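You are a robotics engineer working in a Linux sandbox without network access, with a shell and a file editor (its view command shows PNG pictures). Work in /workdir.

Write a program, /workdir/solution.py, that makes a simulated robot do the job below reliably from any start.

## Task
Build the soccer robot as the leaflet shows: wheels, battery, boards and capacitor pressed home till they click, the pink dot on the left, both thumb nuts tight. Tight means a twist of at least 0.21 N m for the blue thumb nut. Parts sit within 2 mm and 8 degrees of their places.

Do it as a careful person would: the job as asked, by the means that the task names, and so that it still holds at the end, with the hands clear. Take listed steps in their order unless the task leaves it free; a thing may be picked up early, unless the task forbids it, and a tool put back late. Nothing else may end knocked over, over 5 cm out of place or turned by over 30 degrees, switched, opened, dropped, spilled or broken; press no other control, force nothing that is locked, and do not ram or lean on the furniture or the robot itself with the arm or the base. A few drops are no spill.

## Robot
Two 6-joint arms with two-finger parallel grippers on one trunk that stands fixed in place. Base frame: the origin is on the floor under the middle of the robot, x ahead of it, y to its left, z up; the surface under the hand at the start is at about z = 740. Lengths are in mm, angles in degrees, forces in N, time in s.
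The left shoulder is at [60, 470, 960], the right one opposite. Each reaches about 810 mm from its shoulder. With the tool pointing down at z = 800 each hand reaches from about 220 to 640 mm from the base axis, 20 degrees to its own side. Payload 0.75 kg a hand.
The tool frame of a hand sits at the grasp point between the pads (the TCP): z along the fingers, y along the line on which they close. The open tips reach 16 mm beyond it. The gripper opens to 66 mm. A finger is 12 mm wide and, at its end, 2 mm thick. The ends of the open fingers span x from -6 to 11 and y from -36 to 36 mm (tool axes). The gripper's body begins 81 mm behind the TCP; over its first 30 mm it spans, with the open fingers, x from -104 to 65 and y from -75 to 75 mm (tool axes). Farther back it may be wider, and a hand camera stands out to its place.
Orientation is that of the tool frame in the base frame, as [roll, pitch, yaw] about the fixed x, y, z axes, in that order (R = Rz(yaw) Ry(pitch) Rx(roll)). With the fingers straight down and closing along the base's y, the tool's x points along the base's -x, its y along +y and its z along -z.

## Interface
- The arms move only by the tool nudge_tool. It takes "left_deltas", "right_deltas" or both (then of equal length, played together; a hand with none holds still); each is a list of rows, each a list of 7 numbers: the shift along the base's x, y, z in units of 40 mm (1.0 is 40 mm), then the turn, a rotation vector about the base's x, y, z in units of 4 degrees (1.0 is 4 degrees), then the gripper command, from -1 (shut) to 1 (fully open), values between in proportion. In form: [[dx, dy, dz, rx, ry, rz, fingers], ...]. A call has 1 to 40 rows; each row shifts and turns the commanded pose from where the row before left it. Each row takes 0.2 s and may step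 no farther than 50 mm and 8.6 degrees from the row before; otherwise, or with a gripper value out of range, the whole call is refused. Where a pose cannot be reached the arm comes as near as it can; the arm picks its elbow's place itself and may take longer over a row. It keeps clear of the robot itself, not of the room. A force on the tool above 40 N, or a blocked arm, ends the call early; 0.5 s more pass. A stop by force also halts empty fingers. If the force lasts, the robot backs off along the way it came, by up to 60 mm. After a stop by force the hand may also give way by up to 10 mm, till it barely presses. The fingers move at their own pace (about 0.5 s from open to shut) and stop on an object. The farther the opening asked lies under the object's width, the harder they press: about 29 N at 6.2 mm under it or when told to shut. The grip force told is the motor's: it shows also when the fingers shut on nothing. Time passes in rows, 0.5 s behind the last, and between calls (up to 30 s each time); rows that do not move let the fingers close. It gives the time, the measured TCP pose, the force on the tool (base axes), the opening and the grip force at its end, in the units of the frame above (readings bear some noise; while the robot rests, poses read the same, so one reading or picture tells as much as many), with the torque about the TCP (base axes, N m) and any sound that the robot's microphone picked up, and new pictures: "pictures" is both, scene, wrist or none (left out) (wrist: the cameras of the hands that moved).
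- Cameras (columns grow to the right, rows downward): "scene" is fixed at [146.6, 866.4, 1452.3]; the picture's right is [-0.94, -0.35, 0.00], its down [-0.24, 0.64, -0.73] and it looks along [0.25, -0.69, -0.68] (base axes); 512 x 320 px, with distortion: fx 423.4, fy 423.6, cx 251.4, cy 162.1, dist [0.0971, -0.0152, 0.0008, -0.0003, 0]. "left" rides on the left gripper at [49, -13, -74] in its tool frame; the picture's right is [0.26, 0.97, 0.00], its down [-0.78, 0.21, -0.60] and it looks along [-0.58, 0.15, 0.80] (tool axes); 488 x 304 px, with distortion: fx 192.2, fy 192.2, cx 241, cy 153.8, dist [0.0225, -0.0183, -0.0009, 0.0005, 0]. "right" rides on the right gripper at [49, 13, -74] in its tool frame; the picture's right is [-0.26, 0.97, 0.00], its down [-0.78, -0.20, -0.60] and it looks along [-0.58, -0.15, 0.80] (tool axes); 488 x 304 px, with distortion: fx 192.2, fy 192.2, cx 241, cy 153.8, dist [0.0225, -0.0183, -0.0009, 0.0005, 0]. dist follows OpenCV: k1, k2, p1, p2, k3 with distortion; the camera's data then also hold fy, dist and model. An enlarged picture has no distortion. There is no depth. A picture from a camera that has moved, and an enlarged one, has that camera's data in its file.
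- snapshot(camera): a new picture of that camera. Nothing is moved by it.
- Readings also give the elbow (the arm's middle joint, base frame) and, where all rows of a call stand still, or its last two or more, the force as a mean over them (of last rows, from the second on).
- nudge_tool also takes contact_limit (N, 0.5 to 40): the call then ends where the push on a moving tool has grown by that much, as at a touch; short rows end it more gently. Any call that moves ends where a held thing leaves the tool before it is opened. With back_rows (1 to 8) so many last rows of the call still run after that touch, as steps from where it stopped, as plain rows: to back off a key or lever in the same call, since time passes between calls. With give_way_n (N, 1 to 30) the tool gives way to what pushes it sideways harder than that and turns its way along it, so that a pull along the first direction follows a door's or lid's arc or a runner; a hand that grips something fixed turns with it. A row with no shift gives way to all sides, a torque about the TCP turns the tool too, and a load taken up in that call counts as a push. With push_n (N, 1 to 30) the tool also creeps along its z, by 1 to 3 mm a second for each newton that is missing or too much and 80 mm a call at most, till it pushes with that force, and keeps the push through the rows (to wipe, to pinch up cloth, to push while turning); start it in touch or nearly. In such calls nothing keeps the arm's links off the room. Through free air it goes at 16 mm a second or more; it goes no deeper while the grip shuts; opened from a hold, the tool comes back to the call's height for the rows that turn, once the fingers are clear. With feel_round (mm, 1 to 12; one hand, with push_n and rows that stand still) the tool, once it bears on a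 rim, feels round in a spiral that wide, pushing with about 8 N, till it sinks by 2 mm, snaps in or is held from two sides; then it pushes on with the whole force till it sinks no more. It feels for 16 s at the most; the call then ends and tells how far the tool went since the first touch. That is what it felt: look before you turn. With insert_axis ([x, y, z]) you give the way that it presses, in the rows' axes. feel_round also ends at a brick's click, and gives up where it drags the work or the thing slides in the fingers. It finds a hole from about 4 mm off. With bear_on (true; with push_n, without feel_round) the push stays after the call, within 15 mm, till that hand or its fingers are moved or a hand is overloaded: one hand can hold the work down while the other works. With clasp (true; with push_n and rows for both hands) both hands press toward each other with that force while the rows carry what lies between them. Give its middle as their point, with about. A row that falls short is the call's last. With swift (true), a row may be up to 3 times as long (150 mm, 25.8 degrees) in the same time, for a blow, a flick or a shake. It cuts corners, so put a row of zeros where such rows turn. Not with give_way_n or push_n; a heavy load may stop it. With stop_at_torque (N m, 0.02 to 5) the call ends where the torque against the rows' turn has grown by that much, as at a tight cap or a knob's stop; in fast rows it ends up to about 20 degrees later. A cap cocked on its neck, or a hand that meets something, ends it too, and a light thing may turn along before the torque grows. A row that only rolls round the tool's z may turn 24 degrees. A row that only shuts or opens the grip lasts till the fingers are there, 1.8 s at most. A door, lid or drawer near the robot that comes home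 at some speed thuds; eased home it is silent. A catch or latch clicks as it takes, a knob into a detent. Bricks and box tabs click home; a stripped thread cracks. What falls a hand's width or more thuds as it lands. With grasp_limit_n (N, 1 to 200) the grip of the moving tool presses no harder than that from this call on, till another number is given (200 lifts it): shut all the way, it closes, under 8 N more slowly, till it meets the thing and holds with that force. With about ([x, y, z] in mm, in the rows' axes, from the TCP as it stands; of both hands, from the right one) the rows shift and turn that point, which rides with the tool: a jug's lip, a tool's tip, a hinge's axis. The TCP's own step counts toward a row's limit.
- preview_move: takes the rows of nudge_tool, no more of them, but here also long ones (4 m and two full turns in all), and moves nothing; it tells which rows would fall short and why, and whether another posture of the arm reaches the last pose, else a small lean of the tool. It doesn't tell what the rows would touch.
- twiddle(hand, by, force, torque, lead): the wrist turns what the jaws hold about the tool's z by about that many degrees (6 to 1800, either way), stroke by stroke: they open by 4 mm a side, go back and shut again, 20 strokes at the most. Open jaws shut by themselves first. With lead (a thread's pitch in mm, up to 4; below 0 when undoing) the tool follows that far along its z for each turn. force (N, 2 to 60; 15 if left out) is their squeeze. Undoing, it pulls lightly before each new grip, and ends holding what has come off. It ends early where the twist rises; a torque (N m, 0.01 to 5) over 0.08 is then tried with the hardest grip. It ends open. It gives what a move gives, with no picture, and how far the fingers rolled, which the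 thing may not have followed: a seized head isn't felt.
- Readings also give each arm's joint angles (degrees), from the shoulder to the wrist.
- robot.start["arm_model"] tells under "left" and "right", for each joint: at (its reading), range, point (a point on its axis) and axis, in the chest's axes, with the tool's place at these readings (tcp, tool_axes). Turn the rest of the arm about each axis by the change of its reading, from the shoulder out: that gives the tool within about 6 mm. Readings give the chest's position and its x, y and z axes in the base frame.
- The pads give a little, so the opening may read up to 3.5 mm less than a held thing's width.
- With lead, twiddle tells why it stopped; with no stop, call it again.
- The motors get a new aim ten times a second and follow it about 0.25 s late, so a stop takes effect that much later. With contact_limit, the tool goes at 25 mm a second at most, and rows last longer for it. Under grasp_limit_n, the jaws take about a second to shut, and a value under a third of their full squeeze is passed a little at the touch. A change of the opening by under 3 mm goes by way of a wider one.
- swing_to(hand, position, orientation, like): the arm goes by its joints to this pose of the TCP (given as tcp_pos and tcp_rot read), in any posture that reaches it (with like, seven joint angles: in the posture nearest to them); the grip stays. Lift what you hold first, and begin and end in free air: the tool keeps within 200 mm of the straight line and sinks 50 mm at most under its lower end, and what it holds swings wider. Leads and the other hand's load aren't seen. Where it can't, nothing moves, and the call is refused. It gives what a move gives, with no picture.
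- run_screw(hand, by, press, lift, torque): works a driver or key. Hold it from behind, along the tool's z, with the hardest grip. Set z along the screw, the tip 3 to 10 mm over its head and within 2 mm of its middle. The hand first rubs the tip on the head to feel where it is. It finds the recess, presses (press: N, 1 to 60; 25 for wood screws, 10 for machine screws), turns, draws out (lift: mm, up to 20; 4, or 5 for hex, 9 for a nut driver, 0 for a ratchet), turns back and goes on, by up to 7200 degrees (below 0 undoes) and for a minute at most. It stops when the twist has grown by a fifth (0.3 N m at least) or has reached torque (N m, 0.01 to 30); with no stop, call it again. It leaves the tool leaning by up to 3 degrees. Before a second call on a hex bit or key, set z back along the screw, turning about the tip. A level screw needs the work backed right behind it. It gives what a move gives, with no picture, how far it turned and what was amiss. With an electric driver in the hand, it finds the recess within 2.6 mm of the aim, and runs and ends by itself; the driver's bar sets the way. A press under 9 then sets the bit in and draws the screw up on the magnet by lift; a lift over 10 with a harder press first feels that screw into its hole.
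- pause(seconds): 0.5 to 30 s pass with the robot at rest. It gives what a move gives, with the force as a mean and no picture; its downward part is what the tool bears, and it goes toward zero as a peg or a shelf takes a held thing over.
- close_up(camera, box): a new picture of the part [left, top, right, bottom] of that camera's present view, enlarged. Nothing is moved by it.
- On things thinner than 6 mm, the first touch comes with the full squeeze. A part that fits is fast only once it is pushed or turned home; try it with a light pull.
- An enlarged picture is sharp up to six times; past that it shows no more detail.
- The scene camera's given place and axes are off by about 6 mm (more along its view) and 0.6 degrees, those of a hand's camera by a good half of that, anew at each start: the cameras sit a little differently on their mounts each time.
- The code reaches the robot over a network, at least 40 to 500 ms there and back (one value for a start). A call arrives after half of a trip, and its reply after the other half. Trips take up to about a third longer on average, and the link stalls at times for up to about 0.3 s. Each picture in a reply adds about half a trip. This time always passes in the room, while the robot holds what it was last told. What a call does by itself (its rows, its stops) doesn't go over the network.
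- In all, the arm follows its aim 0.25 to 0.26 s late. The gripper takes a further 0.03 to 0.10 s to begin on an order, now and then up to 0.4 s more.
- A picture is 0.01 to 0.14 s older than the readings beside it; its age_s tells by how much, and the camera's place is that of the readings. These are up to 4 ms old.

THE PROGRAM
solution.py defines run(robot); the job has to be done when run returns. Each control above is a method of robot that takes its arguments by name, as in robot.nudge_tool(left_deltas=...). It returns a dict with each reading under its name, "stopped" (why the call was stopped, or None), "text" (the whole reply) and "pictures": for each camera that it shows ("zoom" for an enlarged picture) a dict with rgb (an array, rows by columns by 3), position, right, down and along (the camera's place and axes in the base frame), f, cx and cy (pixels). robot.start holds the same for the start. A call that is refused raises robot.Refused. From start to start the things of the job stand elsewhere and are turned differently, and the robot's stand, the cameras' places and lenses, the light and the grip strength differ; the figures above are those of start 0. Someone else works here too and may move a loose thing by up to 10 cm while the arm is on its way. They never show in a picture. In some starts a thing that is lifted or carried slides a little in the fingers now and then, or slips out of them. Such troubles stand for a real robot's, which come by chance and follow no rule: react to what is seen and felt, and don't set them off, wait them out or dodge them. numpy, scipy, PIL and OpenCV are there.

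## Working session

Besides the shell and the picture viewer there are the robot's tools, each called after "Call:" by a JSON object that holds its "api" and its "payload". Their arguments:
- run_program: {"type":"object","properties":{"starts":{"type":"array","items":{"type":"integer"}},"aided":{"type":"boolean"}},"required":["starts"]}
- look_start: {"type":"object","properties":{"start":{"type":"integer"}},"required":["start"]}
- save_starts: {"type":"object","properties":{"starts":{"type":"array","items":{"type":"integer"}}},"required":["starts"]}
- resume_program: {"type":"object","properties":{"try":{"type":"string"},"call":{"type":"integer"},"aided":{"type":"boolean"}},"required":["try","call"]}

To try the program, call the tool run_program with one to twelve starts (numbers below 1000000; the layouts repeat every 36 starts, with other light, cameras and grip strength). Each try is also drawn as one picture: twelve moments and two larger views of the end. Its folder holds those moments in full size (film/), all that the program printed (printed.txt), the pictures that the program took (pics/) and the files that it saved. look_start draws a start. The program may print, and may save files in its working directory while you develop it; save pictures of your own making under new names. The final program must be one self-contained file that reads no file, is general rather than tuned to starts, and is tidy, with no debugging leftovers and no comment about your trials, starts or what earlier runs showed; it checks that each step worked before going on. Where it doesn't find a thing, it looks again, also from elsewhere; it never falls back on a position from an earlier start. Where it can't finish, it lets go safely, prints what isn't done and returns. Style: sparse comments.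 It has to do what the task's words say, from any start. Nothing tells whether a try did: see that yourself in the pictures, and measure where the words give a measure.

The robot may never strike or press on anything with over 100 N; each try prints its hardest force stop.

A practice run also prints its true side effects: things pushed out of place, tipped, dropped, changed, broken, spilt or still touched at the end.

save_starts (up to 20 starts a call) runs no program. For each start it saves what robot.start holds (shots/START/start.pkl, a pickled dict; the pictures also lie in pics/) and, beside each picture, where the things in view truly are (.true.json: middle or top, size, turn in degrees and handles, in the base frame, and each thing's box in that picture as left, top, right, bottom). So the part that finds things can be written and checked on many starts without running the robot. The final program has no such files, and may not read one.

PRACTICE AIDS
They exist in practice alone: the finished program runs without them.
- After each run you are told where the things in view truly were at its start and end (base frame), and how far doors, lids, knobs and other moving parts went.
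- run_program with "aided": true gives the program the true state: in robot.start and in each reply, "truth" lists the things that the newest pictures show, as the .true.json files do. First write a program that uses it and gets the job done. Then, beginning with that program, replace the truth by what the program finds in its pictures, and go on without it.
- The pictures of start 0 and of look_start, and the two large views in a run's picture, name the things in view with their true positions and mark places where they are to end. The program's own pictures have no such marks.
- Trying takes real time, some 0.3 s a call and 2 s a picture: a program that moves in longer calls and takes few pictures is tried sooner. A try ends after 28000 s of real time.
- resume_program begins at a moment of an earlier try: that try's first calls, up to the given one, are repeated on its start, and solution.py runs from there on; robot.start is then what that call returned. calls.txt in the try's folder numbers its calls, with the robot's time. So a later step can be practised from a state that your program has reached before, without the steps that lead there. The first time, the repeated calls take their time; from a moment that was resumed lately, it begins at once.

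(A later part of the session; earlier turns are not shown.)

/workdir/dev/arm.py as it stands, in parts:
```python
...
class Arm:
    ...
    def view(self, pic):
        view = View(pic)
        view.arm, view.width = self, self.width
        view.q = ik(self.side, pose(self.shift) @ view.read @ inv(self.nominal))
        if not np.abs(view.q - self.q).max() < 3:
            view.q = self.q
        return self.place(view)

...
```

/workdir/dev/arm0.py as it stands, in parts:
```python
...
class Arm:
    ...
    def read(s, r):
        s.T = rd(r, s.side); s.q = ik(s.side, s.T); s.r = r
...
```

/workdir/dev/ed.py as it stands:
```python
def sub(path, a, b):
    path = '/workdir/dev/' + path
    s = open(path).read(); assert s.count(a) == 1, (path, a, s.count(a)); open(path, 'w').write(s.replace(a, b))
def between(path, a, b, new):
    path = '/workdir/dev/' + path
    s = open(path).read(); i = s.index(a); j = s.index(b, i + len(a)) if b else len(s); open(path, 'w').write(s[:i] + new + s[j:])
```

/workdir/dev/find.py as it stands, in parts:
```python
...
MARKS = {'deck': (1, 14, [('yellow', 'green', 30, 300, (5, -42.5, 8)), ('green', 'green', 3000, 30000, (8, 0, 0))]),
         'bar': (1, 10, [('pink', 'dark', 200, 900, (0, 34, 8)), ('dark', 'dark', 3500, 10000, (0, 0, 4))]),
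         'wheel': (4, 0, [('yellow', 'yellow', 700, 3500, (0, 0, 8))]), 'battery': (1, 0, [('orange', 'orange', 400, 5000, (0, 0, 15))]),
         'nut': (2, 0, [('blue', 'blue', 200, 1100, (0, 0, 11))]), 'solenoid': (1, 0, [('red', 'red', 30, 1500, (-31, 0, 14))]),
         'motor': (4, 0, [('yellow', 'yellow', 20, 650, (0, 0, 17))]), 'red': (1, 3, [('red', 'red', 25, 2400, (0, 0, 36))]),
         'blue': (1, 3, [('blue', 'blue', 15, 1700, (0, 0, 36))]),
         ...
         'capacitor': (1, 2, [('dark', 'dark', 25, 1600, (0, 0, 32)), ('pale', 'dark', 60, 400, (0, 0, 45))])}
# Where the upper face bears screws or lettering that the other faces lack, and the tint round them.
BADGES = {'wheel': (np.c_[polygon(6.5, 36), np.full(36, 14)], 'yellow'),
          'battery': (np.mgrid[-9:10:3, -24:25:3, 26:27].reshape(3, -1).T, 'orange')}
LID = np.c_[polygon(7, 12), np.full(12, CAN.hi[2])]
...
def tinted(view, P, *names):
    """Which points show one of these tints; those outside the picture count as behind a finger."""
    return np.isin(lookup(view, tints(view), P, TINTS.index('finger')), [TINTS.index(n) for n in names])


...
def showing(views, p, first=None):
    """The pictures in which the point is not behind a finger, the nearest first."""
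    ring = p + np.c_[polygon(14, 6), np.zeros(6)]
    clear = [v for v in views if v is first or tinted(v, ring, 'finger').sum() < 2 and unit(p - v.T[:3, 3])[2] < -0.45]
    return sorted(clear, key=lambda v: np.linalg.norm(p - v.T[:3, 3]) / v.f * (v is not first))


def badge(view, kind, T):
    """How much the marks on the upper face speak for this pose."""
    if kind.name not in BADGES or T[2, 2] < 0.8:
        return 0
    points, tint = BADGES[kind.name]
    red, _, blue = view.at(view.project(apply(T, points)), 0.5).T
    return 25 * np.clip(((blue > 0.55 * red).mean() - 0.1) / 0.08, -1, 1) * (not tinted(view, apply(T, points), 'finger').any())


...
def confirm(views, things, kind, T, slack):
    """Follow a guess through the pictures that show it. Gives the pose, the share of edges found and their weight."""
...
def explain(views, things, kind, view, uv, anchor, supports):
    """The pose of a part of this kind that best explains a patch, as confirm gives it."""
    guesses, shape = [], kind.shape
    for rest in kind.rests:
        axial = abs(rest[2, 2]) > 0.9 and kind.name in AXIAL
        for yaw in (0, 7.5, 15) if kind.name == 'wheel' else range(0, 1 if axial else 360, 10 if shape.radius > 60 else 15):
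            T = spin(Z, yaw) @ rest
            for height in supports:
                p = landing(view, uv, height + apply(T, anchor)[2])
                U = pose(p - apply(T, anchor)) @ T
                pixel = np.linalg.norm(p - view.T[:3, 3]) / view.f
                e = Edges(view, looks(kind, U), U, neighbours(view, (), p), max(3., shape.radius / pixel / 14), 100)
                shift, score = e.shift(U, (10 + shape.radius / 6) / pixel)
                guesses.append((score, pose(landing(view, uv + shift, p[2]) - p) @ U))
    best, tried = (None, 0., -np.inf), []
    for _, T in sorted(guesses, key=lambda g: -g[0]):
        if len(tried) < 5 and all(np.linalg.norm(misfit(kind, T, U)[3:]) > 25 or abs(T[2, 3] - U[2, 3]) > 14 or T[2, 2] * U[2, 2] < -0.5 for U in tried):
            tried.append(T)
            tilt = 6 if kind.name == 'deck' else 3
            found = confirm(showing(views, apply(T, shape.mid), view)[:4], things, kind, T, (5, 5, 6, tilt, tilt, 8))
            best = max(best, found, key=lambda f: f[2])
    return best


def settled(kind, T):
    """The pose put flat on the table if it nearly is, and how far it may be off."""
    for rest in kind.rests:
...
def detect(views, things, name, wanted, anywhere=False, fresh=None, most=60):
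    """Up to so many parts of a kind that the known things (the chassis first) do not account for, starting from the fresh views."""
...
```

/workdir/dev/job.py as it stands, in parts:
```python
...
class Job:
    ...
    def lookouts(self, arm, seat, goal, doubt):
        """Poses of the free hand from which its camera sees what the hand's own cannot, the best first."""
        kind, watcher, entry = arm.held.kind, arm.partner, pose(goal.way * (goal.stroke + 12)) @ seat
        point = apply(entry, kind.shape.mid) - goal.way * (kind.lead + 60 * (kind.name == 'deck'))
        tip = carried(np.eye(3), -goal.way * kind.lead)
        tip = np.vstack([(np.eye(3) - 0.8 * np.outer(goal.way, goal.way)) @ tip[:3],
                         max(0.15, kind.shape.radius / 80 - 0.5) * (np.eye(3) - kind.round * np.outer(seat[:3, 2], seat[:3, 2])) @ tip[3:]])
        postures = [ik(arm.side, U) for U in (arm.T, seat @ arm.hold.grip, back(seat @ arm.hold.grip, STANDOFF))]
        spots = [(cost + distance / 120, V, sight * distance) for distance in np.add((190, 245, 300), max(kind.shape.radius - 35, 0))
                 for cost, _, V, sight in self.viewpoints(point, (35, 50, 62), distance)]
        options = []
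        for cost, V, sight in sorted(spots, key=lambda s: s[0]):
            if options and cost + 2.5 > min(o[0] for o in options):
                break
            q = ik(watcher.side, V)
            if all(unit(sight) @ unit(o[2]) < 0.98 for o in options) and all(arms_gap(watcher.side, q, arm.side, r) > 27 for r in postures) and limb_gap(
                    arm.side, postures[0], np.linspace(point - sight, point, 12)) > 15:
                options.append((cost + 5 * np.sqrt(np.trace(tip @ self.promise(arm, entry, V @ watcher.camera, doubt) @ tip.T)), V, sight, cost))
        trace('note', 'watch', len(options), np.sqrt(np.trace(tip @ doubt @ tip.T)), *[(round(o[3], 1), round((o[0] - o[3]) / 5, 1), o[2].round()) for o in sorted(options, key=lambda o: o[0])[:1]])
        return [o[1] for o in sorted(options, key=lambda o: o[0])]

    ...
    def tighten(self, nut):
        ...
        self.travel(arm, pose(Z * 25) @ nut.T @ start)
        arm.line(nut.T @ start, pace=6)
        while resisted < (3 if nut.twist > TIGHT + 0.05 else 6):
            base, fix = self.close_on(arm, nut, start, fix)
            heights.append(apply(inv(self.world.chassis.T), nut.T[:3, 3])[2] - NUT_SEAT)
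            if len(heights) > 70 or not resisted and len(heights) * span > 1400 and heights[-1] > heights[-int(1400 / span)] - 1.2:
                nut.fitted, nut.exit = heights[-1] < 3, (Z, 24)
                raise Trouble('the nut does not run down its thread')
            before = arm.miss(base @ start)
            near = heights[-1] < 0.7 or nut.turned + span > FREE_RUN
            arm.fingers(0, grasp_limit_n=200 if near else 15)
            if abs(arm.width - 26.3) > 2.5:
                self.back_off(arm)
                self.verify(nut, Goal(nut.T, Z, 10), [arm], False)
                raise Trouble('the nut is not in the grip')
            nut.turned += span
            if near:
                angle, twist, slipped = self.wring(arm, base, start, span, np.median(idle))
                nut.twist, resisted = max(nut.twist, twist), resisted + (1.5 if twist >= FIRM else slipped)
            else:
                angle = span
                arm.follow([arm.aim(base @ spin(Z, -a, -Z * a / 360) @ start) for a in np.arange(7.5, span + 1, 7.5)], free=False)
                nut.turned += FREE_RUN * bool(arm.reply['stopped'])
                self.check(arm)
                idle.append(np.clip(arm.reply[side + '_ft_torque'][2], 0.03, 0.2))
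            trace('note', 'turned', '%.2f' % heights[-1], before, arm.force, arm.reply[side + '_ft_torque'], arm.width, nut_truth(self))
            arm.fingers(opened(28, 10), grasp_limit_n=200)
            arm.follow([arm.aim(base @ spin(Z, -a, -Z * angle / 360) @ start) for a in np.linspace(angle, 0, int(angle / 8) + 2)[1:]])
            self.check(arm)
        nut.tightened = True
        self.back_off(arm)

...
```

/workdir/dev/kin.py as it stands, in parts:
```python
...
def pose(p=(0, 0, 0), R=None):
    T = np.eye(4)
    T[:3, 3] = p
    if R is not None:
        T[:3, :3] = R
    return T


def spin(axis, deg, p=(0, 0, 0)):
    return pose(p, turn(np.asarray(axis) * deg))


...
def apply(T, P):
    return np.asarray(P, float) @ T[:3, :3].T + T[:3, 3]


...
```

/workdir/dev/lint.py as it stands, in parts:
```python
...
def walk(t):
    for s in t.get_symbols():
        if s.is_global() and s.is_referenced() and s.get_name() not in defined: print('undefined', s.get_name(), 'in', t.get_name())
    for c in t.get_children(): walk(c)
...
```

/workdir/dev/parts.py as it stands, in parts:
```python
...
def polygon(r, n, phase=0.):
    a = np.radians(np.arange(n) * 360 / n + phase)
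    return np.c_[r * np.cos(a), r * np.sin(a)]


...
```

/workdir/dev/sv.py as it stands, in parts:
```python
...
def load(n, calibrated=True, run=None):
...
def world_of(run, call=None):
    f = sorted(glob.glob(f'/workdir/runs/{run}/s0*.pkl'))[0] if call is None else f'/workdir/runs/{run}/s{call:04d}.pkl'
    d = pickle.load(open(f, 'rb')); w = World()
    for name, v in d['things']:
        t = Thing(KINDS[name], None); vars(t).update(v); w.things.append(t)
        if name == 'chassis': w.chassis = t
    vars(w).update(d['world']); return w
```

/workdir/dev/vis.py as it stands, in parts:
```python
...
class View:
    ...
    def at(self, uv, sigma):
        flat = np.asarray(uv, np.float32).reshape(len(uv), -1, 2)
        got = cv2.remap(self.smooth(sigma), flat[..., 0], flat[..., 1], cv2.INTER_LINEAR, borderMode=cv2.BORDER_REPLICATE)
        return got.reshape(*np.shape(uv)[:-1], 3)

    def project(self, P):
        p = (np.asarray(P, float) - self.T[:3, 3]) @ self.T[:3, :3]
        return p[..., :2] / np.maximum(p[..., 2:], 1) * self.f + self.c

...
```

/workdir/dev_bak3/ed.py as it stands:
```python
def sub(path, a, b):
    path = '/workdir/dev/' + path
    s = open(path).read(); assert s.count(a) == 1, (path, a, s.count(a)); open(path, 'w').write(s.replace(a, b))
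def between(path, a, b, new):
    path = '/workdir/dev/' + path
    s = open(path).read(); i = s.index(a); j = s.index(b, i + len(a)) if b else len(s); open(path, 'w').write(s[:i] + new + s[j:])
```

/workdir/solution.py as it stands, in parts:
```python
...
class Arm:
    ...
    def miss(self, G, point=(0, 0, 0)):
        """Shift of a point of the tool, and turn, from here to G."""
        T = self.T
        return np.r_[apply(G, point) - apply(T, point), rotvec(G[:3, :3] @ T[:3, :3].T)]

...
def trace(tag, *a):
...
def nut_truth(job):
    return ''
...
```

View /workdir/v/m.png

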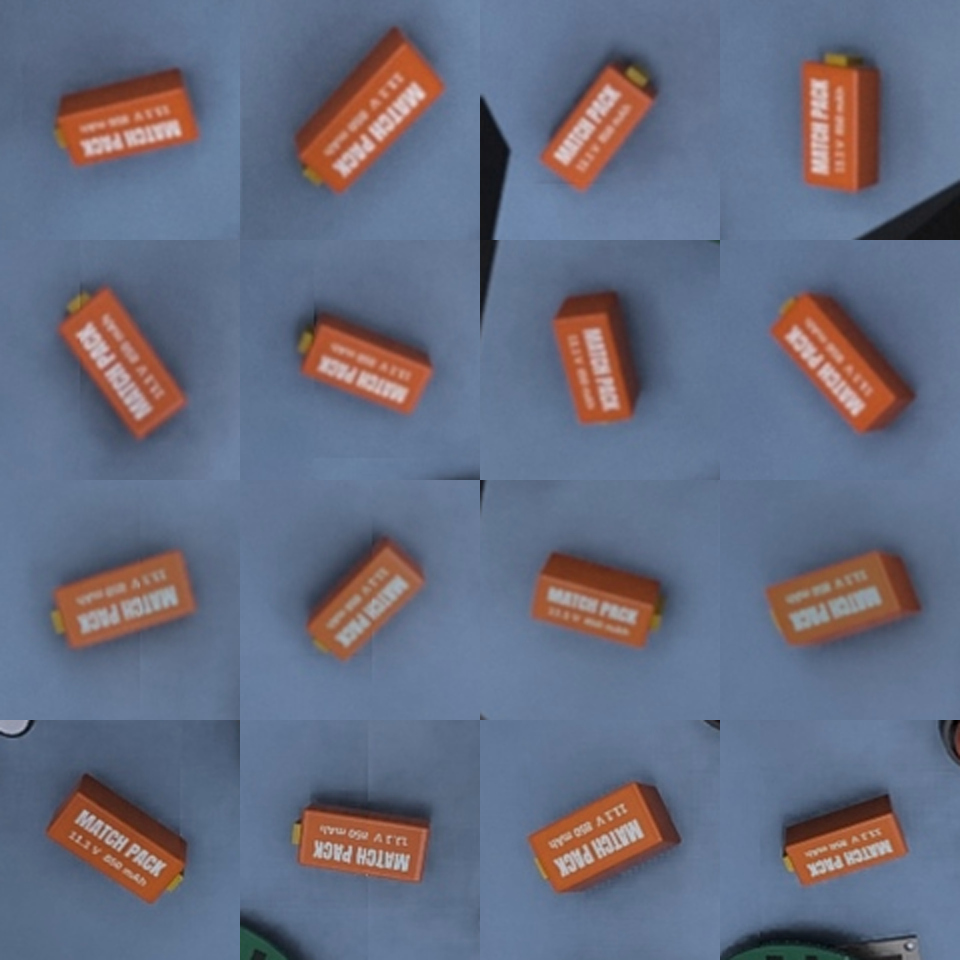

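```bash
cd /workdir/dev; cat > x.py <<'E'
from ed import *
sub('find.py', '''    """How much the marks on the upper face speak for this pose."""
    if kind.name not in BADGES or T[2, 2] < 0.8:
        return 0
    points, tint = BADGES[kind.name]
    red, _, blue = view.at(view.project(apply(T, points)), 0.5).T
    return 25 * np.clip(((blue > 0.55 * red).mean() - 0.1) / 0.08, -1, 1) * (not tinted(view, apply(T, points), 'finger').any())
''', '''    """How much the marks on the upper face, or their lack, speak for this pose."""
    if kind.name not in BADGES or abs(T[2, 2]) < 0.8:
        return 0
    P = apply(rolled(kind, T, 180 * (T[2, 2] < 0)), BADGES[kind.name])
    red, _, blue = view.at(view.project(P), 0.5).T
    return 25 * np.sign(T[2, 2]) * np.clip(((blue > 0.55 * red).mean() - 0.1) / 0.08, -1, 1) * (not tinted(view, P, 'finger').any())
''')
sub('find.py', '''def badge(view, kind, T):''', '''def rolled(kind, T, angle):
    return T @ spin(Y, angle, kind.shape.mid) @ pose(-kind.shape.mid)


def badge(view, kind, T):''')
sub('find.py', '''# Where the upper face bears screws or lettering that the other faces lack, and the tint round them.
BADGES = {'wheel': (np.c_[polygon(6.5, 36), np.full(36, 14)], 'yellow'),
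          'battery': (np.mgrid[-9:10:3, -24:25:3, 26:27].reshape(3, -1).T, 'orange')}''', '''# Where the upper face bears screws or lettering that the other faces lack.
BADGES = {'wheel': np.c_[polygon(6.5, 36), np.full(36, 14)], 'battery': np.mgrid[-9:10:3, -24:25:3, 26:27].reshape(3, -1).T}''')
sub('find.py', '''            best = max(best, found, key=lambda f: f[2])
    return best
''', '''            best = max(best, found, key=lambda f: f[2])
    if kind.name in BADGES and best[1] > 0.4:
        for T in [rolled(kind, best[0], 360 * k / len(kind.rests)) for k in range(1, len(kind.rests))]:
            best = max(best, confirm(showing(views, apply(T, shape.mid), view)[:4], things, kind, T, (3, 3, 4, 3, 3, 4)), key=lambda f: f[2])
    return best
''')
E
python3 x.py; cat > x4.py <<'E'
exec(open('/workdir/dev/sv.py').read())
for n in map(int, sys.argv[1:]):
    views, C = load(n, run='044'); w = world_of(f'044_start{n}'); t0 = time.process_time()
    s = ''
    for name in ('wheel', 'battery'):
        others = [t for t in w.things if t.kind.name in ('chassis', 'deck', 'bar')]
        f = detect(views, others, name, MARKS[name][0])
        s += ' %s ' % name + ' '.join('%.2f/%.1f' % (t.surety, t.T[2, 2]) for t in f)
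    print(n, s, 'cpu %.0f' % (time.process_time() - t0), flush=True)
E
cd ..; (./py dev/x4.py 88 86 75 79 74 77 & ./py dev/x4.py 78 80 84 89 91 108; wait)
```

```text
78  wheel 0.94/1.0 0.94/1.0 0.93/1.0 0.92/1.0 battery 0.85/1.0 cpu 5
88  wheel 0.96/1.0 0.96/1.0 0.95/1.0 0.94/1.0 battery 0.88/1.0 cpu 9
80  wheel 0.95/1.0 0.95/1.0 0.93/1.0 0.93/1.0 battery 0.81/1.0 cpu 5
86  wheel 0.94/1.0 0.93/1.0 0.92/1.0 0.92/1.0 battery 0.83/1.0 cpu 4
84  wheel 0.95/1.0 0.94/1.0 0.93/1.0 0.93/1.0 battery 0.77/1.0 cpu 5
75  wheel 0.95/1.0 0.94/1.0 0.94/1.0 0.93/1.0 battery 0.76/1.0 cpu 4
89  wheel 0.95/1.0 0.95/1.0 0.95/1.0 0.94/1.0 battery 0.69/1.0 cpu 5
79  wheel 0.95/1.0 0.95/1.0 0.95/1.0 0.93/1.0 battery 0.81/1.0 cpu 4
74  wheel 0.95/1.0 0.95/1.0 0.94/1.0 0.93/1.0 battery 0.78/1.0 cpu 4
91  wheel 0.95/1.0 0.93/1.0 0.92/1.0 0.91/1.0 battery 0.78/1.0 cpu 7
77  wheel 0.95/1.0 0.95/1.0 0.95/1.0 0.93/1.0 battery 0.84/1.0 cpu 4
108  wheel 0.94/1.0 0.94/1.0 0.93/1.0 0.92/1.0 battery 0.84/1.0 cpu 4
```

```bash
cd /workdir; cat dev/plan.py
```

```text
# ---------------------------------------------------------------- choosing grips, handovers and ways

SIDES = ('left', 'right')
OTHER = {'left': 'right', 'right': 'left'}
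STANDOFF = 50.
BODY = np.array([(x, y, z) for x, z in ((172.5, 770), (172.5, 795), (172.5, 822), (163, 843), (141, 852), (115, 852)) for y in range(-400, 401, 16)] +
                [(*p, z) for s in SIDES for p in polygon(100, 24) + SHOULDER[s][:2] for z in range(740, 900, 30)])
Hold = namedtuple('Hold', 'cost side grip width part')
Goal = namedtuple('Goal', 'T way stroke final', defaults=[True])
Way = namedtuple('Way', 'cost thing hold goal taker')
NO_HOLD, NO_WAY = Hold(np.inf, *[None] * 4), Way(np.inf, *[None] * 4)
# At the edge of reach a part may be taken askew, or left a little off its seat and pressed home afterwards.
OFF_PICK = [((0, 0, 0, 0, 0, a), 3 + abs(a) / 5) for a in (12, -12, 24, -24)] + [
    ((0, 0, abs(a) / 4, x * a, y * a, 0), 4 + abs(a) / 4) for a in (10, -10, 18, -18) for x, y in polygon(1, 8)[:4]]
OFF_GOAL = {'motor': [((0, 0, up, 0, 0, 0), 1 + up / 2) for up in (3, 6, 9, 12)],
            **{name: [((0, 0, 0, 0, 0, a), 3 + abs(a)) for a in (2, -2, 4, -4, 6, -6)] for name in ('red', 'blue')}}


@lru_cache(None)
def palm(side):
    s, eye = Shape(), -13 if side == 'left' else 13
    for box in ((-25, 25, -78, 78, -101, -67), (17, 68, eye - 14, eye + 14, -95, -64), (-113, -17, -27, 27, -139, -89),
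                (-39, 43, -39, 39, -240, -98)):
        s.box(*box, 'finger')
    return s.done()


@lru_cache(None)
def gripper(side, width, play=0, margin=3.5):
    """The room that a hand takes at this opening and up to play less, with a margin behind the fingers."""
    s = Shape()
    for k in (1, -1):
        s.hull(finger_points(width, k) + finger_points(width - play, k), 'finger')
        s.box(-29, 34, k * ((width - play) / 2 + 3), k * (width / 2 + 27 + margin), -86, -41, 'finger')
    for corners in palm(side).corners:
        s.hull(corners, 'finger')
    s.done()
    points = s.outline(s.mid, 3.)[0]
    s.points = np.vstack([s.tips, points[points[:, 2] > -15], thin(points, 14)])
    return s


def opened(width, extra=14):
    return int(min(66, width + extra))


def clearance(shape, T, points):
    p = T[:3, :3].T @ points.T - (T[:3, 3] @ T[:3, :3] + shape.mid)[:, None]
    p = p[:, (np.abs(p) < (shape.hi - shape.mid + 12)[:, None]).all(0)]
    return min(12., shape.gaps(p.T + shape.mid).min()) if p.size else 12.


def limb_gap(side, q, points):
    """Distance of the points from the forearm and the upper arm."""
    joints, gap = chain(side, q)[0], np.inf
    for a, b in ((joints[1], joints[2]), (joints[2], joints[4])):
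        s = np.clip((points - a) @ (b - a) / ((b - a) @ (b - a)), 0, 1)
        gap = min(gap, np.linalg.norm(points - a - s[:, None] * (b - a), axis=1).min(initial=np.inf) - 45)
    return gap


def arms_gap(a, qa, b, qb, hands=True):
    gap = np.inf
    for (s, q), (t, r) in (((a, qa), (b, qb)), ((b, qb), (a, qa))):
        hand = apply(fk(s, q), gripper(s, 66).points)
        joints = chain(s, q)[0]
        gap = min(gap, limb_gap(t, r, hand), limb_gap(t, r, np.linspace(joints[2], joints[4], 8)) - 45)
        if hands:
            gap = min(gap, 3 * clearance(gripper(t, 66), fk(t, r), hand) - 6)
    return gap


def strain(q):
    """How awkward each posture is; infinite near the end of a joint's travel or a singular wrist."""
    head, lift, elbow, roll, pitch, spin_ = np.moveaxis(q, -1, 0)
    ok = (elbow > 21) & (elbow < 150) & (lift < 68.6) & (lift > -45) & (np.abs(head) < 110) & (np.abs(roll) < 155)
    ok &= (pitch > 8) & (pitch < 118) & (np.abs(spin_) < 165)
    over = np.maximum([44 - elbow, 33 - elbow, 34 - pitch, np.abs(roll) - 90, np.abs(spin_) - 135, elbow - 125, lift - 60], 0)
    return np.where(ok, np.tensordot(1 / np.square([13., 2.5, 14, 60, 30, 15, 6]), over ** 2, 1), np.inf)


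def raised(side, q, lift, draw):
    """The first three joint angles with the wrist lifted and drawn toward the shoulder."""
    wrist = chain(side, q)[0][4] - SHOULDER[side]
    wrist += Z * lift - unit(wrist * (1, 1, 0)) * min(draw, np.hypot(*wrist[:2]) - 220)
    wrist[:2] *= min(1, np.sqrt(595 ** 2 - wrist[2] ** 2) / np.hypot(*wrist[:2]))
    return ik(side, pose(SHOULDER[side] + wrist + HAND * Z))[:3]


def back(G, distance):
    return G @ pose((0, 0, -distance))


class Station:
    """The ways in which one hand can take a part where it lies, or put it on its goal."""

    def __init__(self, world, side, thing, goal=None, hold=None, askew=False, stride=1, away=None):
        kind = thing.kind
        self.side, self.goal, self.cache, self.least = side, goal, {}, (1.8 if goal else 1.2) if hold is None else 0.5
        self.grips, self.widths, costs = (kind.grips, kind.widths, kind.costs) if hold is None else (
            hold.grip[None], [hold.width], np.zeros(1))
        T = thing.T if goal is None else goal.T
        changes = [((0,) * 6, 0), *((OFF_GOAL.get(kind.name, ()) if goal else () if kind.round else OFF_PICK) if askew else ())]
        self.parts = np.vstack([nudged(T, np.array(c, float), apply(T, kind.shape.mid)) @ kind.same[::stride] for c, _ in changes])
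        self.G = G = self.parts @ self.grips[:, None]
        costs = costs[:, None] + np.repeat([extra for _, extra in changes], len(kind.same[::stride]))
        for failed in (h.grip for h in thing.failed if h.side == side):
            costs[(np.abs(self.grips - failed)[:, :3] / (9, .4, .3, 12)).max((1, 2)) < 1] += 5
        way, stroke = thing.exit if goal is None else goal[1:3]
        self.path = [G, back(G, 20), back(G, STANDOFF if goal is None else 30), pose(way * stroke / 2) @ G, pose(way * (stroke + (21 if goal else 8))) @ G]
        postures = [ik(side, self.path[k]) for k in (0, 2, 4)]
        cost = np.max([strain(q) for q in postures], 0) + costs
        cost[np.ptp(postures, axis=0).max(-1) > 70] = np.inf
        along = np.degrees(np.arccos(np.clip(-G[..., :3, 2] @ way, -1, 1)))
        sight = np.degrees(np.arccos(np.clip(G[..., 2, :3] @ (0.55, 0, -0.83), -1, 1)))
        cost += (along / 45) ** 2 * (1 if goal else 0.5) + (np.maximum(sight - 45, 0) / 30) ** 2
        for width in set(self.widths):
            k = np.equal(self.widths, width)
            low = (G[k][..., 2, :3] @ gripper(side, opened(width)).tips.T).min(-1) + G[k][..., 2, 3] - TABLE
            cost[k] += np.where(low < (1.2 if hold is None else -0.5), np.inf, np.maximum(3 - low, 0) / 2)
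        self.rough = cost
        self.bound = cost.min(1)
        self.room = lambda: world.near(away or thing, T, goal is None)
        self.margins = (3.5, 0) if askew and goal else (3.5,)

    def crowding(self, g, s, margin):
        hand = gripper(self.side, opened(self.widths[g])) if self.goal is None else gripper(self.side, opened(self.widths[g], 5), 6, margin)
        if callable(self.room):
            self.room = self.room()
        solid, vague, tall = self.room
        gap, doubt = 12., 12.
        for k, poses in enumerate(self.path[:3] if self.goal is None else self.path):
            gap = min(gap, clearance(hand, poses[g, s], solid))
            if gap < self.least:
                return np.inf
            doubt = min(doubt, clearance(hand, poses[g, s], vague))
        doubt = min(doubt, limb_gap(self.side, ik(self.side, self.G[g, s]), tall))
        return max(4.5 - gap, 0) * 0.7 + max(5 - doubt, 0) * 1.2

    def best(self, g):
        if g not in self.cache:
            cost, which = np.inf, 0
            for margin, s in itertools.product(self.margins, np.argsort(self.rough[g])[:24]):
                rough = self.rough[g, s] + 6 * (margin == 0)
                if rough < cost:
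                    cost, which = min((cost, which), (rough + self.crowding(g, s, margin), s))
            self.cache[g] = Hold(cost, self.side, self.grips[g], self.widths[g], self.parts[which])
        return self.cache[g]

    def holds(self, most=120):
        found = []
        for g in np.argsort(self.bound):
            if len(found) >= most or not np.isfinite(self.bound[g]):
                break
            if np.isfinite(self.best(g).cost):
                found.append(self.best(g))
        return sorted(found, key=lambda h: h.cost)


def direct(pick, place, limit=np.inf):
    """The best grip that serves both stations, with the cost of both."""
    found = NO_HOLD
    bound = pick.bound + place.bound
    for g in np.argsort(bound):
        if bound[g] >= min(found.cost, limit):
            break
        if np.isfinite(place.best(g).cost) and pick.best(g).cost + place.best(g).cost < found.cost:
            found = pick.best(g)._replace(cost=pick.best(g).cost + place.best(g).cost)
    return found


def hands_gap(giver, taker):
    """Room between two hands on one part, also while the one comes and the other goes."""
    a, b = gripper(giver.side, opened(giver.width, 9)), gripper(taker.side, opened(taker.width))
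    gap = 12.
    for out, in_ in ((0, 0), (0, 12), (12, 0), (0, 30), (30, 0)):
        T = inv(back(giver.grip, out)) @ back(taker.grip, in_)
        gap = min(gap, clearance(b, T, a.points))
        if gap < 2.5:
            break
        gap = min(gap, clearance(a, inv(T), b.points))
    return gap


TURNS = np.array([pose(R=R) for R in Rot.random(2500, random_state=1).as_matrix()])


def meeting(world, kind, giver, taker, check=False):
    """Cost and pose of the part at which both hands reach it best."""
    T = np.vstack([pose(world.meeting_point + (dx, 0, 0)) @ TURNS @ pose(-kind.shape.mid) for dx in (0, 50)])
    cost = np.repeat([0, 0.5], len(TURNS))
    for h in (giver, taker):
        G = T @ h.grip
        q, far = ik(h.side, G), ik(h.side, back(G, STANDOFF))
        cost = cost + np.maximum(strain(q), strain(far)) + (1 + G[:, 2, 2]) ** 2 + np.where(np.abs(q - far).max(1) > 50, np.inf, 0)
    solid = thin(np.vstack(world.around(world.meeting_point, 400, world.carried)), 8) if check else None
    for k in np.argsort(cost)[:25]:
        if not np.isfinite(cost[k]):
            break
        G = [T[k] @ h.grip for h in (giver, taker)]
        if arms_gap(giver.side, ik(giver.side, G[0]), taker.side, ik(taker.side, G[1]), False) > 15 and (not check or all(
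                clearance(gripper(h.side, 66), back(g, d), solid) > 10 for h, g in zip((giver, taker), G) for d in (0, STANDOFF))):
            return cost[k], T[k]
    return np.inf, None


def handover(world, kind, givers, takers, limit=np.inf, enough=6):
    """The cheapest pair of holds between which the part can change hands: cost, giver, taker."""
    found, tried = (np.inf, None, None), 0
    turns = kind.same[::max(1, len(kind.same) // 20)]
    for cost, a, b in sorted(((a.cost + b.cost, a, b) for a in givers for b in takers if a.side != b.side), key=lambda c: c[0]):
        if cost + 5 >= min(found[0], limit) or tried >= enough:
            break
        grips = [g for g in turns @ b.grip if g[:3, 2] @ a.grip[:3, 2] < 0.75]
        gaps = [hands_gap(a, b._replace(grip=g)) for g in grips]
        for k in np.argsort(gaps)[::-1][:3]:
            if gaps[k] >= 2.5:
                taker = b._replace(grip=grips[k])
                total = cost + 5 + max(8 - gaps[k], 0) * 0.6 + meeting(world, kind, a, taker)[0] / 2
                tried += np.isfinite(total)
                if total < found[0]:
                    found = total, a, taker
    return found


@lru_cache(None)
def free_holds(kind, side):
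    """A spread of holds that a hand can take on the part in mid-air."""
    order = np.lexsort((np.random.default_rng(0).random(len(kind.costs)), kind.costs // 1.5))
    return [Hold(kind.costs[g], side, kind.grips[g], kind.widths[g], None) for g in order
            if clearance(gripper(side, opened(kind.widths[g])), kind.grips[g], kind.points) > 2.5]


def two_handovers(world, kind, starts, ends):
    found = np.inf, None, None
    for side in SIDES:
        first, last = ([h for h in holds if h.side != side][:25] for holds in (starts, ends))
        wins = 0
        for between in free_holds(kind, side)[:400] if first and last else ():
            onward = handover(world, kind, [between._replace(cost=0)], last, enough=1)[0]
            if np.isfinite(onward):
                way = handover(world, kind, first, [between._replace(cost=between.cost + onward + 2)], enough=1)
                found = min(found, way, key=lambda w: w[0])
                wins += np.isfinite(way[0])
            if wins >= 5:
                break
    return found


def goals_of(name):
    """Where parts of a kind go in the chassis's frame, the way they come from and how far they slide."""
    def down(x, y, z, stroke):
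        return Goal(pose((x, y, z)), Z, stroke)
    if name in ('motor', 'wheel'):
        u = 30 if name == 'motor' else 84.5
        frames = [spin(Z, a) @ spin(Y, 90, (u, 0, 14)) for a in CRADLES]
        return [Goal(T, Z, 18) if name == 'motor' else Goal(T, T[:3, 2], 10) for T in frames]
    if name in SOCKETS:
        return [down(*SOCKETS[name][:2], DECK_TOP, 9)]
    if name == 'spacer':
        return [down(x, y, DECK_TOP, ROD_TOP - DECK_TOP) for x, y in RODS]
    if name == 'nut':
        return [down(x, y, ROD_TOP - 10, 10) for x, y in RODS]
    return [{'solenoid': down(-48, 0, 0, 9), 'deck': down(0, 0, DECK_TOP, ROD_TOP - DECK_TOP + 4), 'battery': down(5, 0, DECK_TOP, 11),
             'bar': down(5, 0, DECK_TOP + 40, ROD_TOP - DECK_TOP - 40)}[name]]


STEPS = ('solenoid', 'motor', 'wheel', 'deck', 'battery', 'capacitor', 'blue', 'red', 'spacer', 'bar', 'nut')


def misfit(kind, T, goal):
    """Shift of the part's middle and its turn from T to the goal, leaving out turns that change nothing."""
    shift = apply(goal, kind.shape.mid) - apply(T, kind.shape.mid)
    if kind.round:
        a, b = T[:3, 2], goal[:3, 2] * (np.sign(T[:3, 2] @ goal[:3, 2]) if kind.name == 'spacer' else 1)
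        return np.r_[shift, unit(np.cross(a, b)) * np.degrees(np.arccos(np.clip(a @ b, -1, 1)))]
    return np.r_[shift, rotvec(goal[:3, :3] @ T[:3, :3].T)]


class Thing:
    def __init__(self, kind, T, slack=(4, 4, 1.5, .5, .5, 5), surety=1.):
        self.kind, self.T, self.slack, self.surety = kind, T, slack, surety
        self.fitted, self.studied, self.failed, self.exit = False, False, [], (Z, 37)
        self.turned, self.twist, self.tightened = 0., 0., False

    @property
    def centre(self):
        return apply(self.T, self.kind.shape.mid)


class World:
    """What is known of the table: the parts, and points on whatever else stands there."""

    def __init__(self):
        self.things, self.chassis, self.carried = [], None, None
        self.clutter, self.bare = np.zeros((0, 3)), np.zeros((0, 2))
        self.meeting_point, self.last_seen, self.doubted = None, {}, {}

    def around(self, p, radius, without=None):
        solid = [apply(t.T, t.kind.points) for t in self.things if t is not without and np.linalg.norm(t.centre - p) < radius + 60]
        solid = np.vstack(solid + [BODY])
        return [P[np.linalg.norm(P - p, axis=1) < radius] for P in (solid, self.clutter)]

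    def near(self, thing, T, counted):
        """Points on the parts round a part at T (with its own, if counted), on clutter, and on all that is tall."""
        p, size = apply(T, thing.kind.shape.mid), thing.kind.shape.radius
        solid, vague = self.around(p, 260 + size, thing)
        close = np.linalg.norm(solid - p, axis=1) < size + 22
        solid = np.vstack([solid[close], thin(solid[~close], 6), *[apply(T, thing.kind.points)] * counted])
        tall = np.vstack(self.around(p, 500, thing))
        return solid, vague, thin(tall[tall[:, 2] > TABLE + 50], 15)

    def goals(self, name):
        C = self.chassis.T
        taken = [t.centre for t in self.things if t.fitted and t.kind.name == name]
        goals = [Goal(C @ T, C[:3, :3] @ way, stroke) for T, way, stroke, _ in goals_of(name)]
        return [g for g in goals if all(np.linalg.norm(apply(g.T, KINDS[name].shape.mid) - c) > 25 for c in taken)]

    def free_spots(self, thing, sides):
        """Up to two places on the table with room for the part, within easy reach of these arms."""
        points = thin(np.vstack(self.around(self.chassis.centre, 900, thing)), 6)
        room = cKDTree(points[:, :2]).query(self.bare)[0] - thing.kind.shape.radius
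        far = np.max([np.linalg.norm(self.bare - SHOULDER[s][:2], axis=1) for s in sides], 0)
        cost = np.maximum(50 - room, 0) * 2.5 + np.maximum(np.abs(far - 400), 50) + np.where((room < 12) | (far > 660), np.inf, 0)
        cost += np.maximum(300 - self.bare[:, 0], 0)
        spots = []
        while len(spots) < 2 and np.isfinite(cost.min()):
            spots.append(np.r_[self.bare[cost.argmin()], TABLE])
            cost[np.linalg.norm(self.bare - spots[-1][:2], axis=1) < 70] = np.inf
        return spots

    def lose(self, thing, p):
        self.things.remove(thing)
        self.last_seen[thing.kind.name], self.carried = p, None

    def missing(self, name):
        return len(goals_of(name)) - sum(t.kind.name == name for t in self.things)

    def loose(self, name):
        return [t for t in self.things if t.kind.name == name and not t.fitted]


def by_cost(stations):
    return sorted((h for s in stations for h in s.holds()), key=lambda h: h.cost)


class InHand:
    """Stands in for a station where the part is held already."""

    def __init__(self, hold):
        self.hold, self.side, self.bound = hold._replace(cost=0.), hold.side, np.zeros(1)

    def best(self, g):
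        return self.hold

    def holds(self):
        return [self.hold]


def by_table(world, thing, source, places, hold, limit):
    """The best way that sets the part down and takes it up anew."""
    best, kind = NO_WAY, thing.kind
    stride = 1 + len(kind.same) // 25
    for side in SIDES:
        ends = [p for p in places if p.side == side and p.holds(1)]
        floor = source.bound.min() + min([p.holds(1)[0].cost for p in ends], default=np.inf)
        for spot in world.free_spots(thing, {side, source.side}) if floor + 4 < limit else ():
            for rest, extra in kind.parkings:
                for yaw in range(0, 1 if kind.round and rest[2, 2] > 0.9 else 360, 20):
                    if floor + extra >= min(limit, best.cost):
                        break
                    parked = Thing(kind, spin(Z, yaw, spot) @ rest)
                    goal = Goal(parked.T, Z, 10, False)
                    again = Station(world, side, parked, stride=stride, away=thing)
                    onward = min((direct(again, p, min(limit, best.cost) - extra) for p in ends), key=lambda h: h.cost).cost + extra
                    if np.isfinite(onward):
                        first = direct(source, Station(world, source.side, thing, goal, hold, stride=stride), min(limit, best.cost) - onward)
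                        if first.cost + onward < best.cost:
                            best = Way(first.cost + onward, thing, first, goal, None)
    return best


def choose(world, things, goals, hold=None, parking=True):
    """The best next move for one of these parts, or for the one in the hand."""
    best, kind = NO_WAY, things[0].kind
    for askew in (False, True):
        sources = {t: [InHand(hold)] if hold else [Station(world, s, t, askew=askew) for s in SIDES] for t in things}
        places = [Station(world, s, things[0], goal, None, askew) for goal in goals for s in SIDES]
        for t in things:
            for source in sources[t]:
                for place in [Station(world, hold.side, t, goal, hold, askew) for goal in goals] if hold else places:
                    first = direct(source, place, best.cost) if place.side == source.side else NO_HOLD
                    if first.cost < best.cost:
                        best = Way(first.cost, t, first, place.goal, None)
        for t in sorted(things, key=lambda t: min(s.bound.min() for s in sources[t])):
            for source in sources[t] if parking and best.cost > 8 else ():
                best = min(best, by_table(world, t, source, places, hold, best.cost), key=lambda w: w.cost)
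            if best.cost > 8:
                starts, ends = by_cost(sources[t]), by_cost(places)
                cost, giver, taker = handover(world, kind, starts, ends, best.cost)
                if askew and min(cost, best.cost) > 25:
                    cost, giver, taker = min((cost, giver, taker), two_handovers(world, kind, starts, ends), key=lambda w: w[0])
                if cost < best.cost:
                    best = Way(cost, t, giver, None, taker)
            if np.isfinite(best.cost):
                break
        if best.cost < 15:
            break
    return best


def finished(world, *names):
    """The world as it will be with the parts of these kinds in their places."""
    future = copy(world)
    future.things = world.things + [Thing(KINDS[name], goal.T) for name in names for goal in world.goals(name)]
    return future


def aside(world, thing):
    """The best way to set a part down where it is clear of the growing robot."""
    future = finished(world, 'motor', 'wheel', 'deck')
    places = [Station(world, s, thing, goal) for goal in world.goals(thing.kind.name) for s in SIDES]
    ways = (by_table(future, thing, Station(world, s, thing, askew=True), places, None, np.inf) for s in SIDES)
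    return min(ways, key=lambda w: w.cost)


def set_down(world, thing, hold):
    """The easiest way to put the held part on the table, however it then lies."""
    ways = [NO_WAY]
    for spot in finished(world, 'motor', 'wheel').free_spots(thing, [hold.side]):
        for rest, yaw in itertools.product(thing.kind.rests, range(0, 360, 30)):
            goal = Goal(spin(Z, yaw, spot) @ rest, Z, 10, False)
            cost = Station(world, hold.side, thing, goal, hold, stride=1 + len(thing.kind.same) // 25).best(0).cost
            ways.append(Way(cost + 3 * (rest[2, 2] < 0.9), thing, hold, goal, None))
    best = min(ways, key=lambda w: w.cost)
    if best.thing is None:
        raise Trouble('there is no place to put the %s down' % thing.kind.name)
    return best


def hemmed_in(world):
    """The parts that the growing robot would run into or put out of reach."""
    future = finished(world, 'motor', 'wheel', 'deck')
    future.things = [t for t in future.things if t.fitted or t not in world.things or t.kind.name not in STEPS[:4]]
    lanes = cKDTree(np.vstack([apply(pose(g.way * d) @ g.T, KINDS['wheel'].points) for g in world.goals('wheel') for d in (0, 15, 30, 45)]))
    near = [t for name in ('battery', 'capacitor', 'spacer', 'nut') for t in world.loose(name) if np.linalg.norm(t.centre - world.chassis.centre) < 230]
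    return [t for t in near if lanes.query(apply(t.T, t.kind.points))[0].min() < 5 or choose(future, [t], world.goals(t.kind.name)).cost > 20]


def turning_stroke(world, nut, step=7.5):
    """The hand, its first pose in the nut's frame and the angle for the longest easy clockwise stroke about the nut."""
    centre, best = pose(nut.T[:3, 3] * (1, 1, 0) + Z * (world.chassis.T[2, 3] + NUT_SEAT + 1), world.chassis.T[:3, :3]), (np.inf,)
    solid, vague, _ = world.near(nut, centre, False)
    solid = np.vstack([solid[np.linalg.norm(solid - centre[:3, 3], axis=1) > 6], vague])
    spins = np.array([spin(Z, -a) for a in np.arange(0, 720, step)])
    for side in SIDES:
        for grip in nut.kind.grips[nut.kind.grips[:, 2, 2] < -0.55]:
            G = centre @ spins @ grip
            q = ik(side, G)
            cost = np.maximum(strain(q), strain(ik(side, pose(Z * 30) @ G)))
            for k in np.flatnonzero(np.isfinite(cost[:48])):
                if clearance(gripper(side, 38), G[k], solid) < 1.5:
                    cost[k::48] = np.inf
            jump = np.abs(np.diff(q, axis=0)).max(1) > 25
            for n in (4, 6, 8, 10, 12, 16, 20, 24):
                for k in range(48):
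                    total = cost[k:k + n + 1].max() + 60 / n + 4 * (1 + grip[2, 2]) + (np.inf if jump[k:k + n].any() else 0)
                    best = min(best, (total, side, spins[k] @ pose(-Z) @ grip, n * step), key=lambda b: b[0])
    if not np.isfinite(best[0]):
        raise Trouble('no hand can turn the nut')
    return best[1:]
```

```bash
cd /workdir/dev; cat > x.py <<'E'
from ed import *
sub('job.py', ''' @ tip.T)), V, sight, cost))
        trace('note', 'watch', len(options), np.sqrt(np.trace(tip @ doubt @ tip.T)), *[(round(o[3], 1), round((o[0] - o[3]) / 5, 1), o[2].round()) for o in sorted(options, key=lambda o: o[0])[:1]])
''', ''' @ tip.T)), V, sight))
        trace('note', 'watch', len(options), np.sqrt(np.trace(tip @ doubt @ tip.T)), *[(round(o[0], 1), o[2].round()) for o in sorted(options, key=lambda o: o[0])[:1]])
''')
sub('job.py', '''            before = arm.miss(base @ start)
''', '''            trace('note', 'before', arm.miss(base @ start))
''')
sub('job.py', "heights[-1], before, arm.force, arm.reply[side + '_ft_torque'], arm.width, nut_truth(self))", "heights[-1], arm.force, arm.reply[side + '_ft_torque'], arm.width)")
E
python3 x.py
cat > final.py <<'E'
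import ast, sys
HEAD = '''"""Builds the soccer robot of the leaflet with two arms.

The hand cameras find the parts by laying edge models of them on their pictures, and the same fits on the chassis tell
the arms' errors. Each part is led into its seat under sight, then checked there by ear and eye; a step that fails is
planned anew from where the part then is.
"""
'''
src = ''.join(open(f'/workdir/dev/{n}.py').read() for n in 'kin vis parts arm plan find job'.split())
drop = set()
for node in ast.walk(ast.parse(src)):
    if isinstance(node, ast.Expr) and isinstance(node.value, ast.Call) and getattr(node.value.func, 'id', '') == 'trace':
        drop |= set(range(node.lineno, node.end_lineno + 1))
out = HEAD + ''.join(l for k, l in enumerate(src.splitlines(True), 1) if k not in drop)
compile(out, 'solution.py', 'exec')
open(sys.argv[1] if len(sys.argv) > 1 else '/workdir/solution.py', 'w').write(out)
print(len(out.splitlines()), 'lines')
E
python3 final.py /tmp/final.py; python3 lint.py /tmp/final.py; grep -n "trace\|pickle\|open(" /tmp/final.py; cat smoke.py | head -60; cd ..; CAP=135 MOST=14 ./go all; python3 dev/lint.py solution.py; (timeout 280 ./py dev/dry.py nut 5 6 2>&1 | tail -8 | cut -c1-600) & timeout 200 ./py dev/smoke.py 2>&1 | tail -5; wait
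```

```text
2656 lines
unused: []
unknown attrs: set()
twice: []
2154:                options.append((cost + 5 * np.sqrt(np.trace(tip @ self.promise(arm, entry, V @ watcher.camera, doubt) @ tip.T)), V, sight))
import os, sys
os.makedirs('/tmp/smoke', exist_ok=True); os.chdir('/tmp/smoke')
src = open('/workdir/dev/sv.py').read().split('\n', 1)[1]
import pickle, glob
exec(compile(open('/workdir/solution.py').read(), 'solution.py', 'exec')); exec(src)
views, C = load(43, run='042'); w = world_of('042_start43'); w.things = [w.chassis]
for name, (count, *_) in MARKS.items(): w.things += detect(views, w.things, name, count)
w.clutter, w.bare = carve(views, w.things)
print([(t.kind.name, round(t.surety, 2)) for t in w.things], hemmed_in(w), choose(w, w.loose('motor'), w.goals('motor')).cost)
unused: ['overlay', 'nut_truth']
unknown attrs: set()
twice: ['run']
[('chassis', 1.0), ('deck', np.float64(0.91)), ('bar', np.float64(0.92)), ('wheel', np.float64(0.96)), ('wheel', np.float64(0.95)), ('wheel', np.float64(0.95)), ('wheel', np.float64(0.93)), ('battery', np.float64(0.83)), ('nut', np.float64(0.83)), ('nut', np.float64(0.79)), ('solenoid', np.float64(0.84)), ('motor', np.float64(0.85)), ('motor', np.float64(0.85)), ('motor', np.float64(0.79)), ('motor', np.float64(0.78)), ('red', np.float64(0.77)), ('blue', np.float64(0.8)), ('spacer', np.float64(0.88)), ('spacer', np.float64(0.87)), ('capacitor', np.float64(0.68))] [] 1.0313952006533964
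5 [555.  96.] aside-spacer(4) sol:L16pL0/0 mot:L9/2t30 mot:L10pL1/1t12 mot:L14pL5/3t30 mot:L15/8^9t41 whe:L4/1 whe:L11pR6/4 whe:L23hh/3 whe:L23h/14 dec:R8h/0 bat:R11pL1/0 cap:R7h/0 blu:R11h/2 red:R11h/1 spa:L0/0 spa:L1/1 bar:L6/1 nut:L0/0 nut:L1/1 cpu 46
6 [546.  41.] sol:L1/1 mot:L9/2t30 mot:L11h/2t23 mot:L20pL10/10^9t41 mot:L20pL10/5t40 whe:L4/1 whe:L11pR6/4 whe:L13h/6 whe:L17hh/3 dec:R9h/1 bat:R15pL1/1 cap:R1/1 blu:R19h/10 red:R11h/1 spa:L1/0 spa:R1/1 bar:R8h/1 nut:L0/0 nut:L1/1 cpu 79
```

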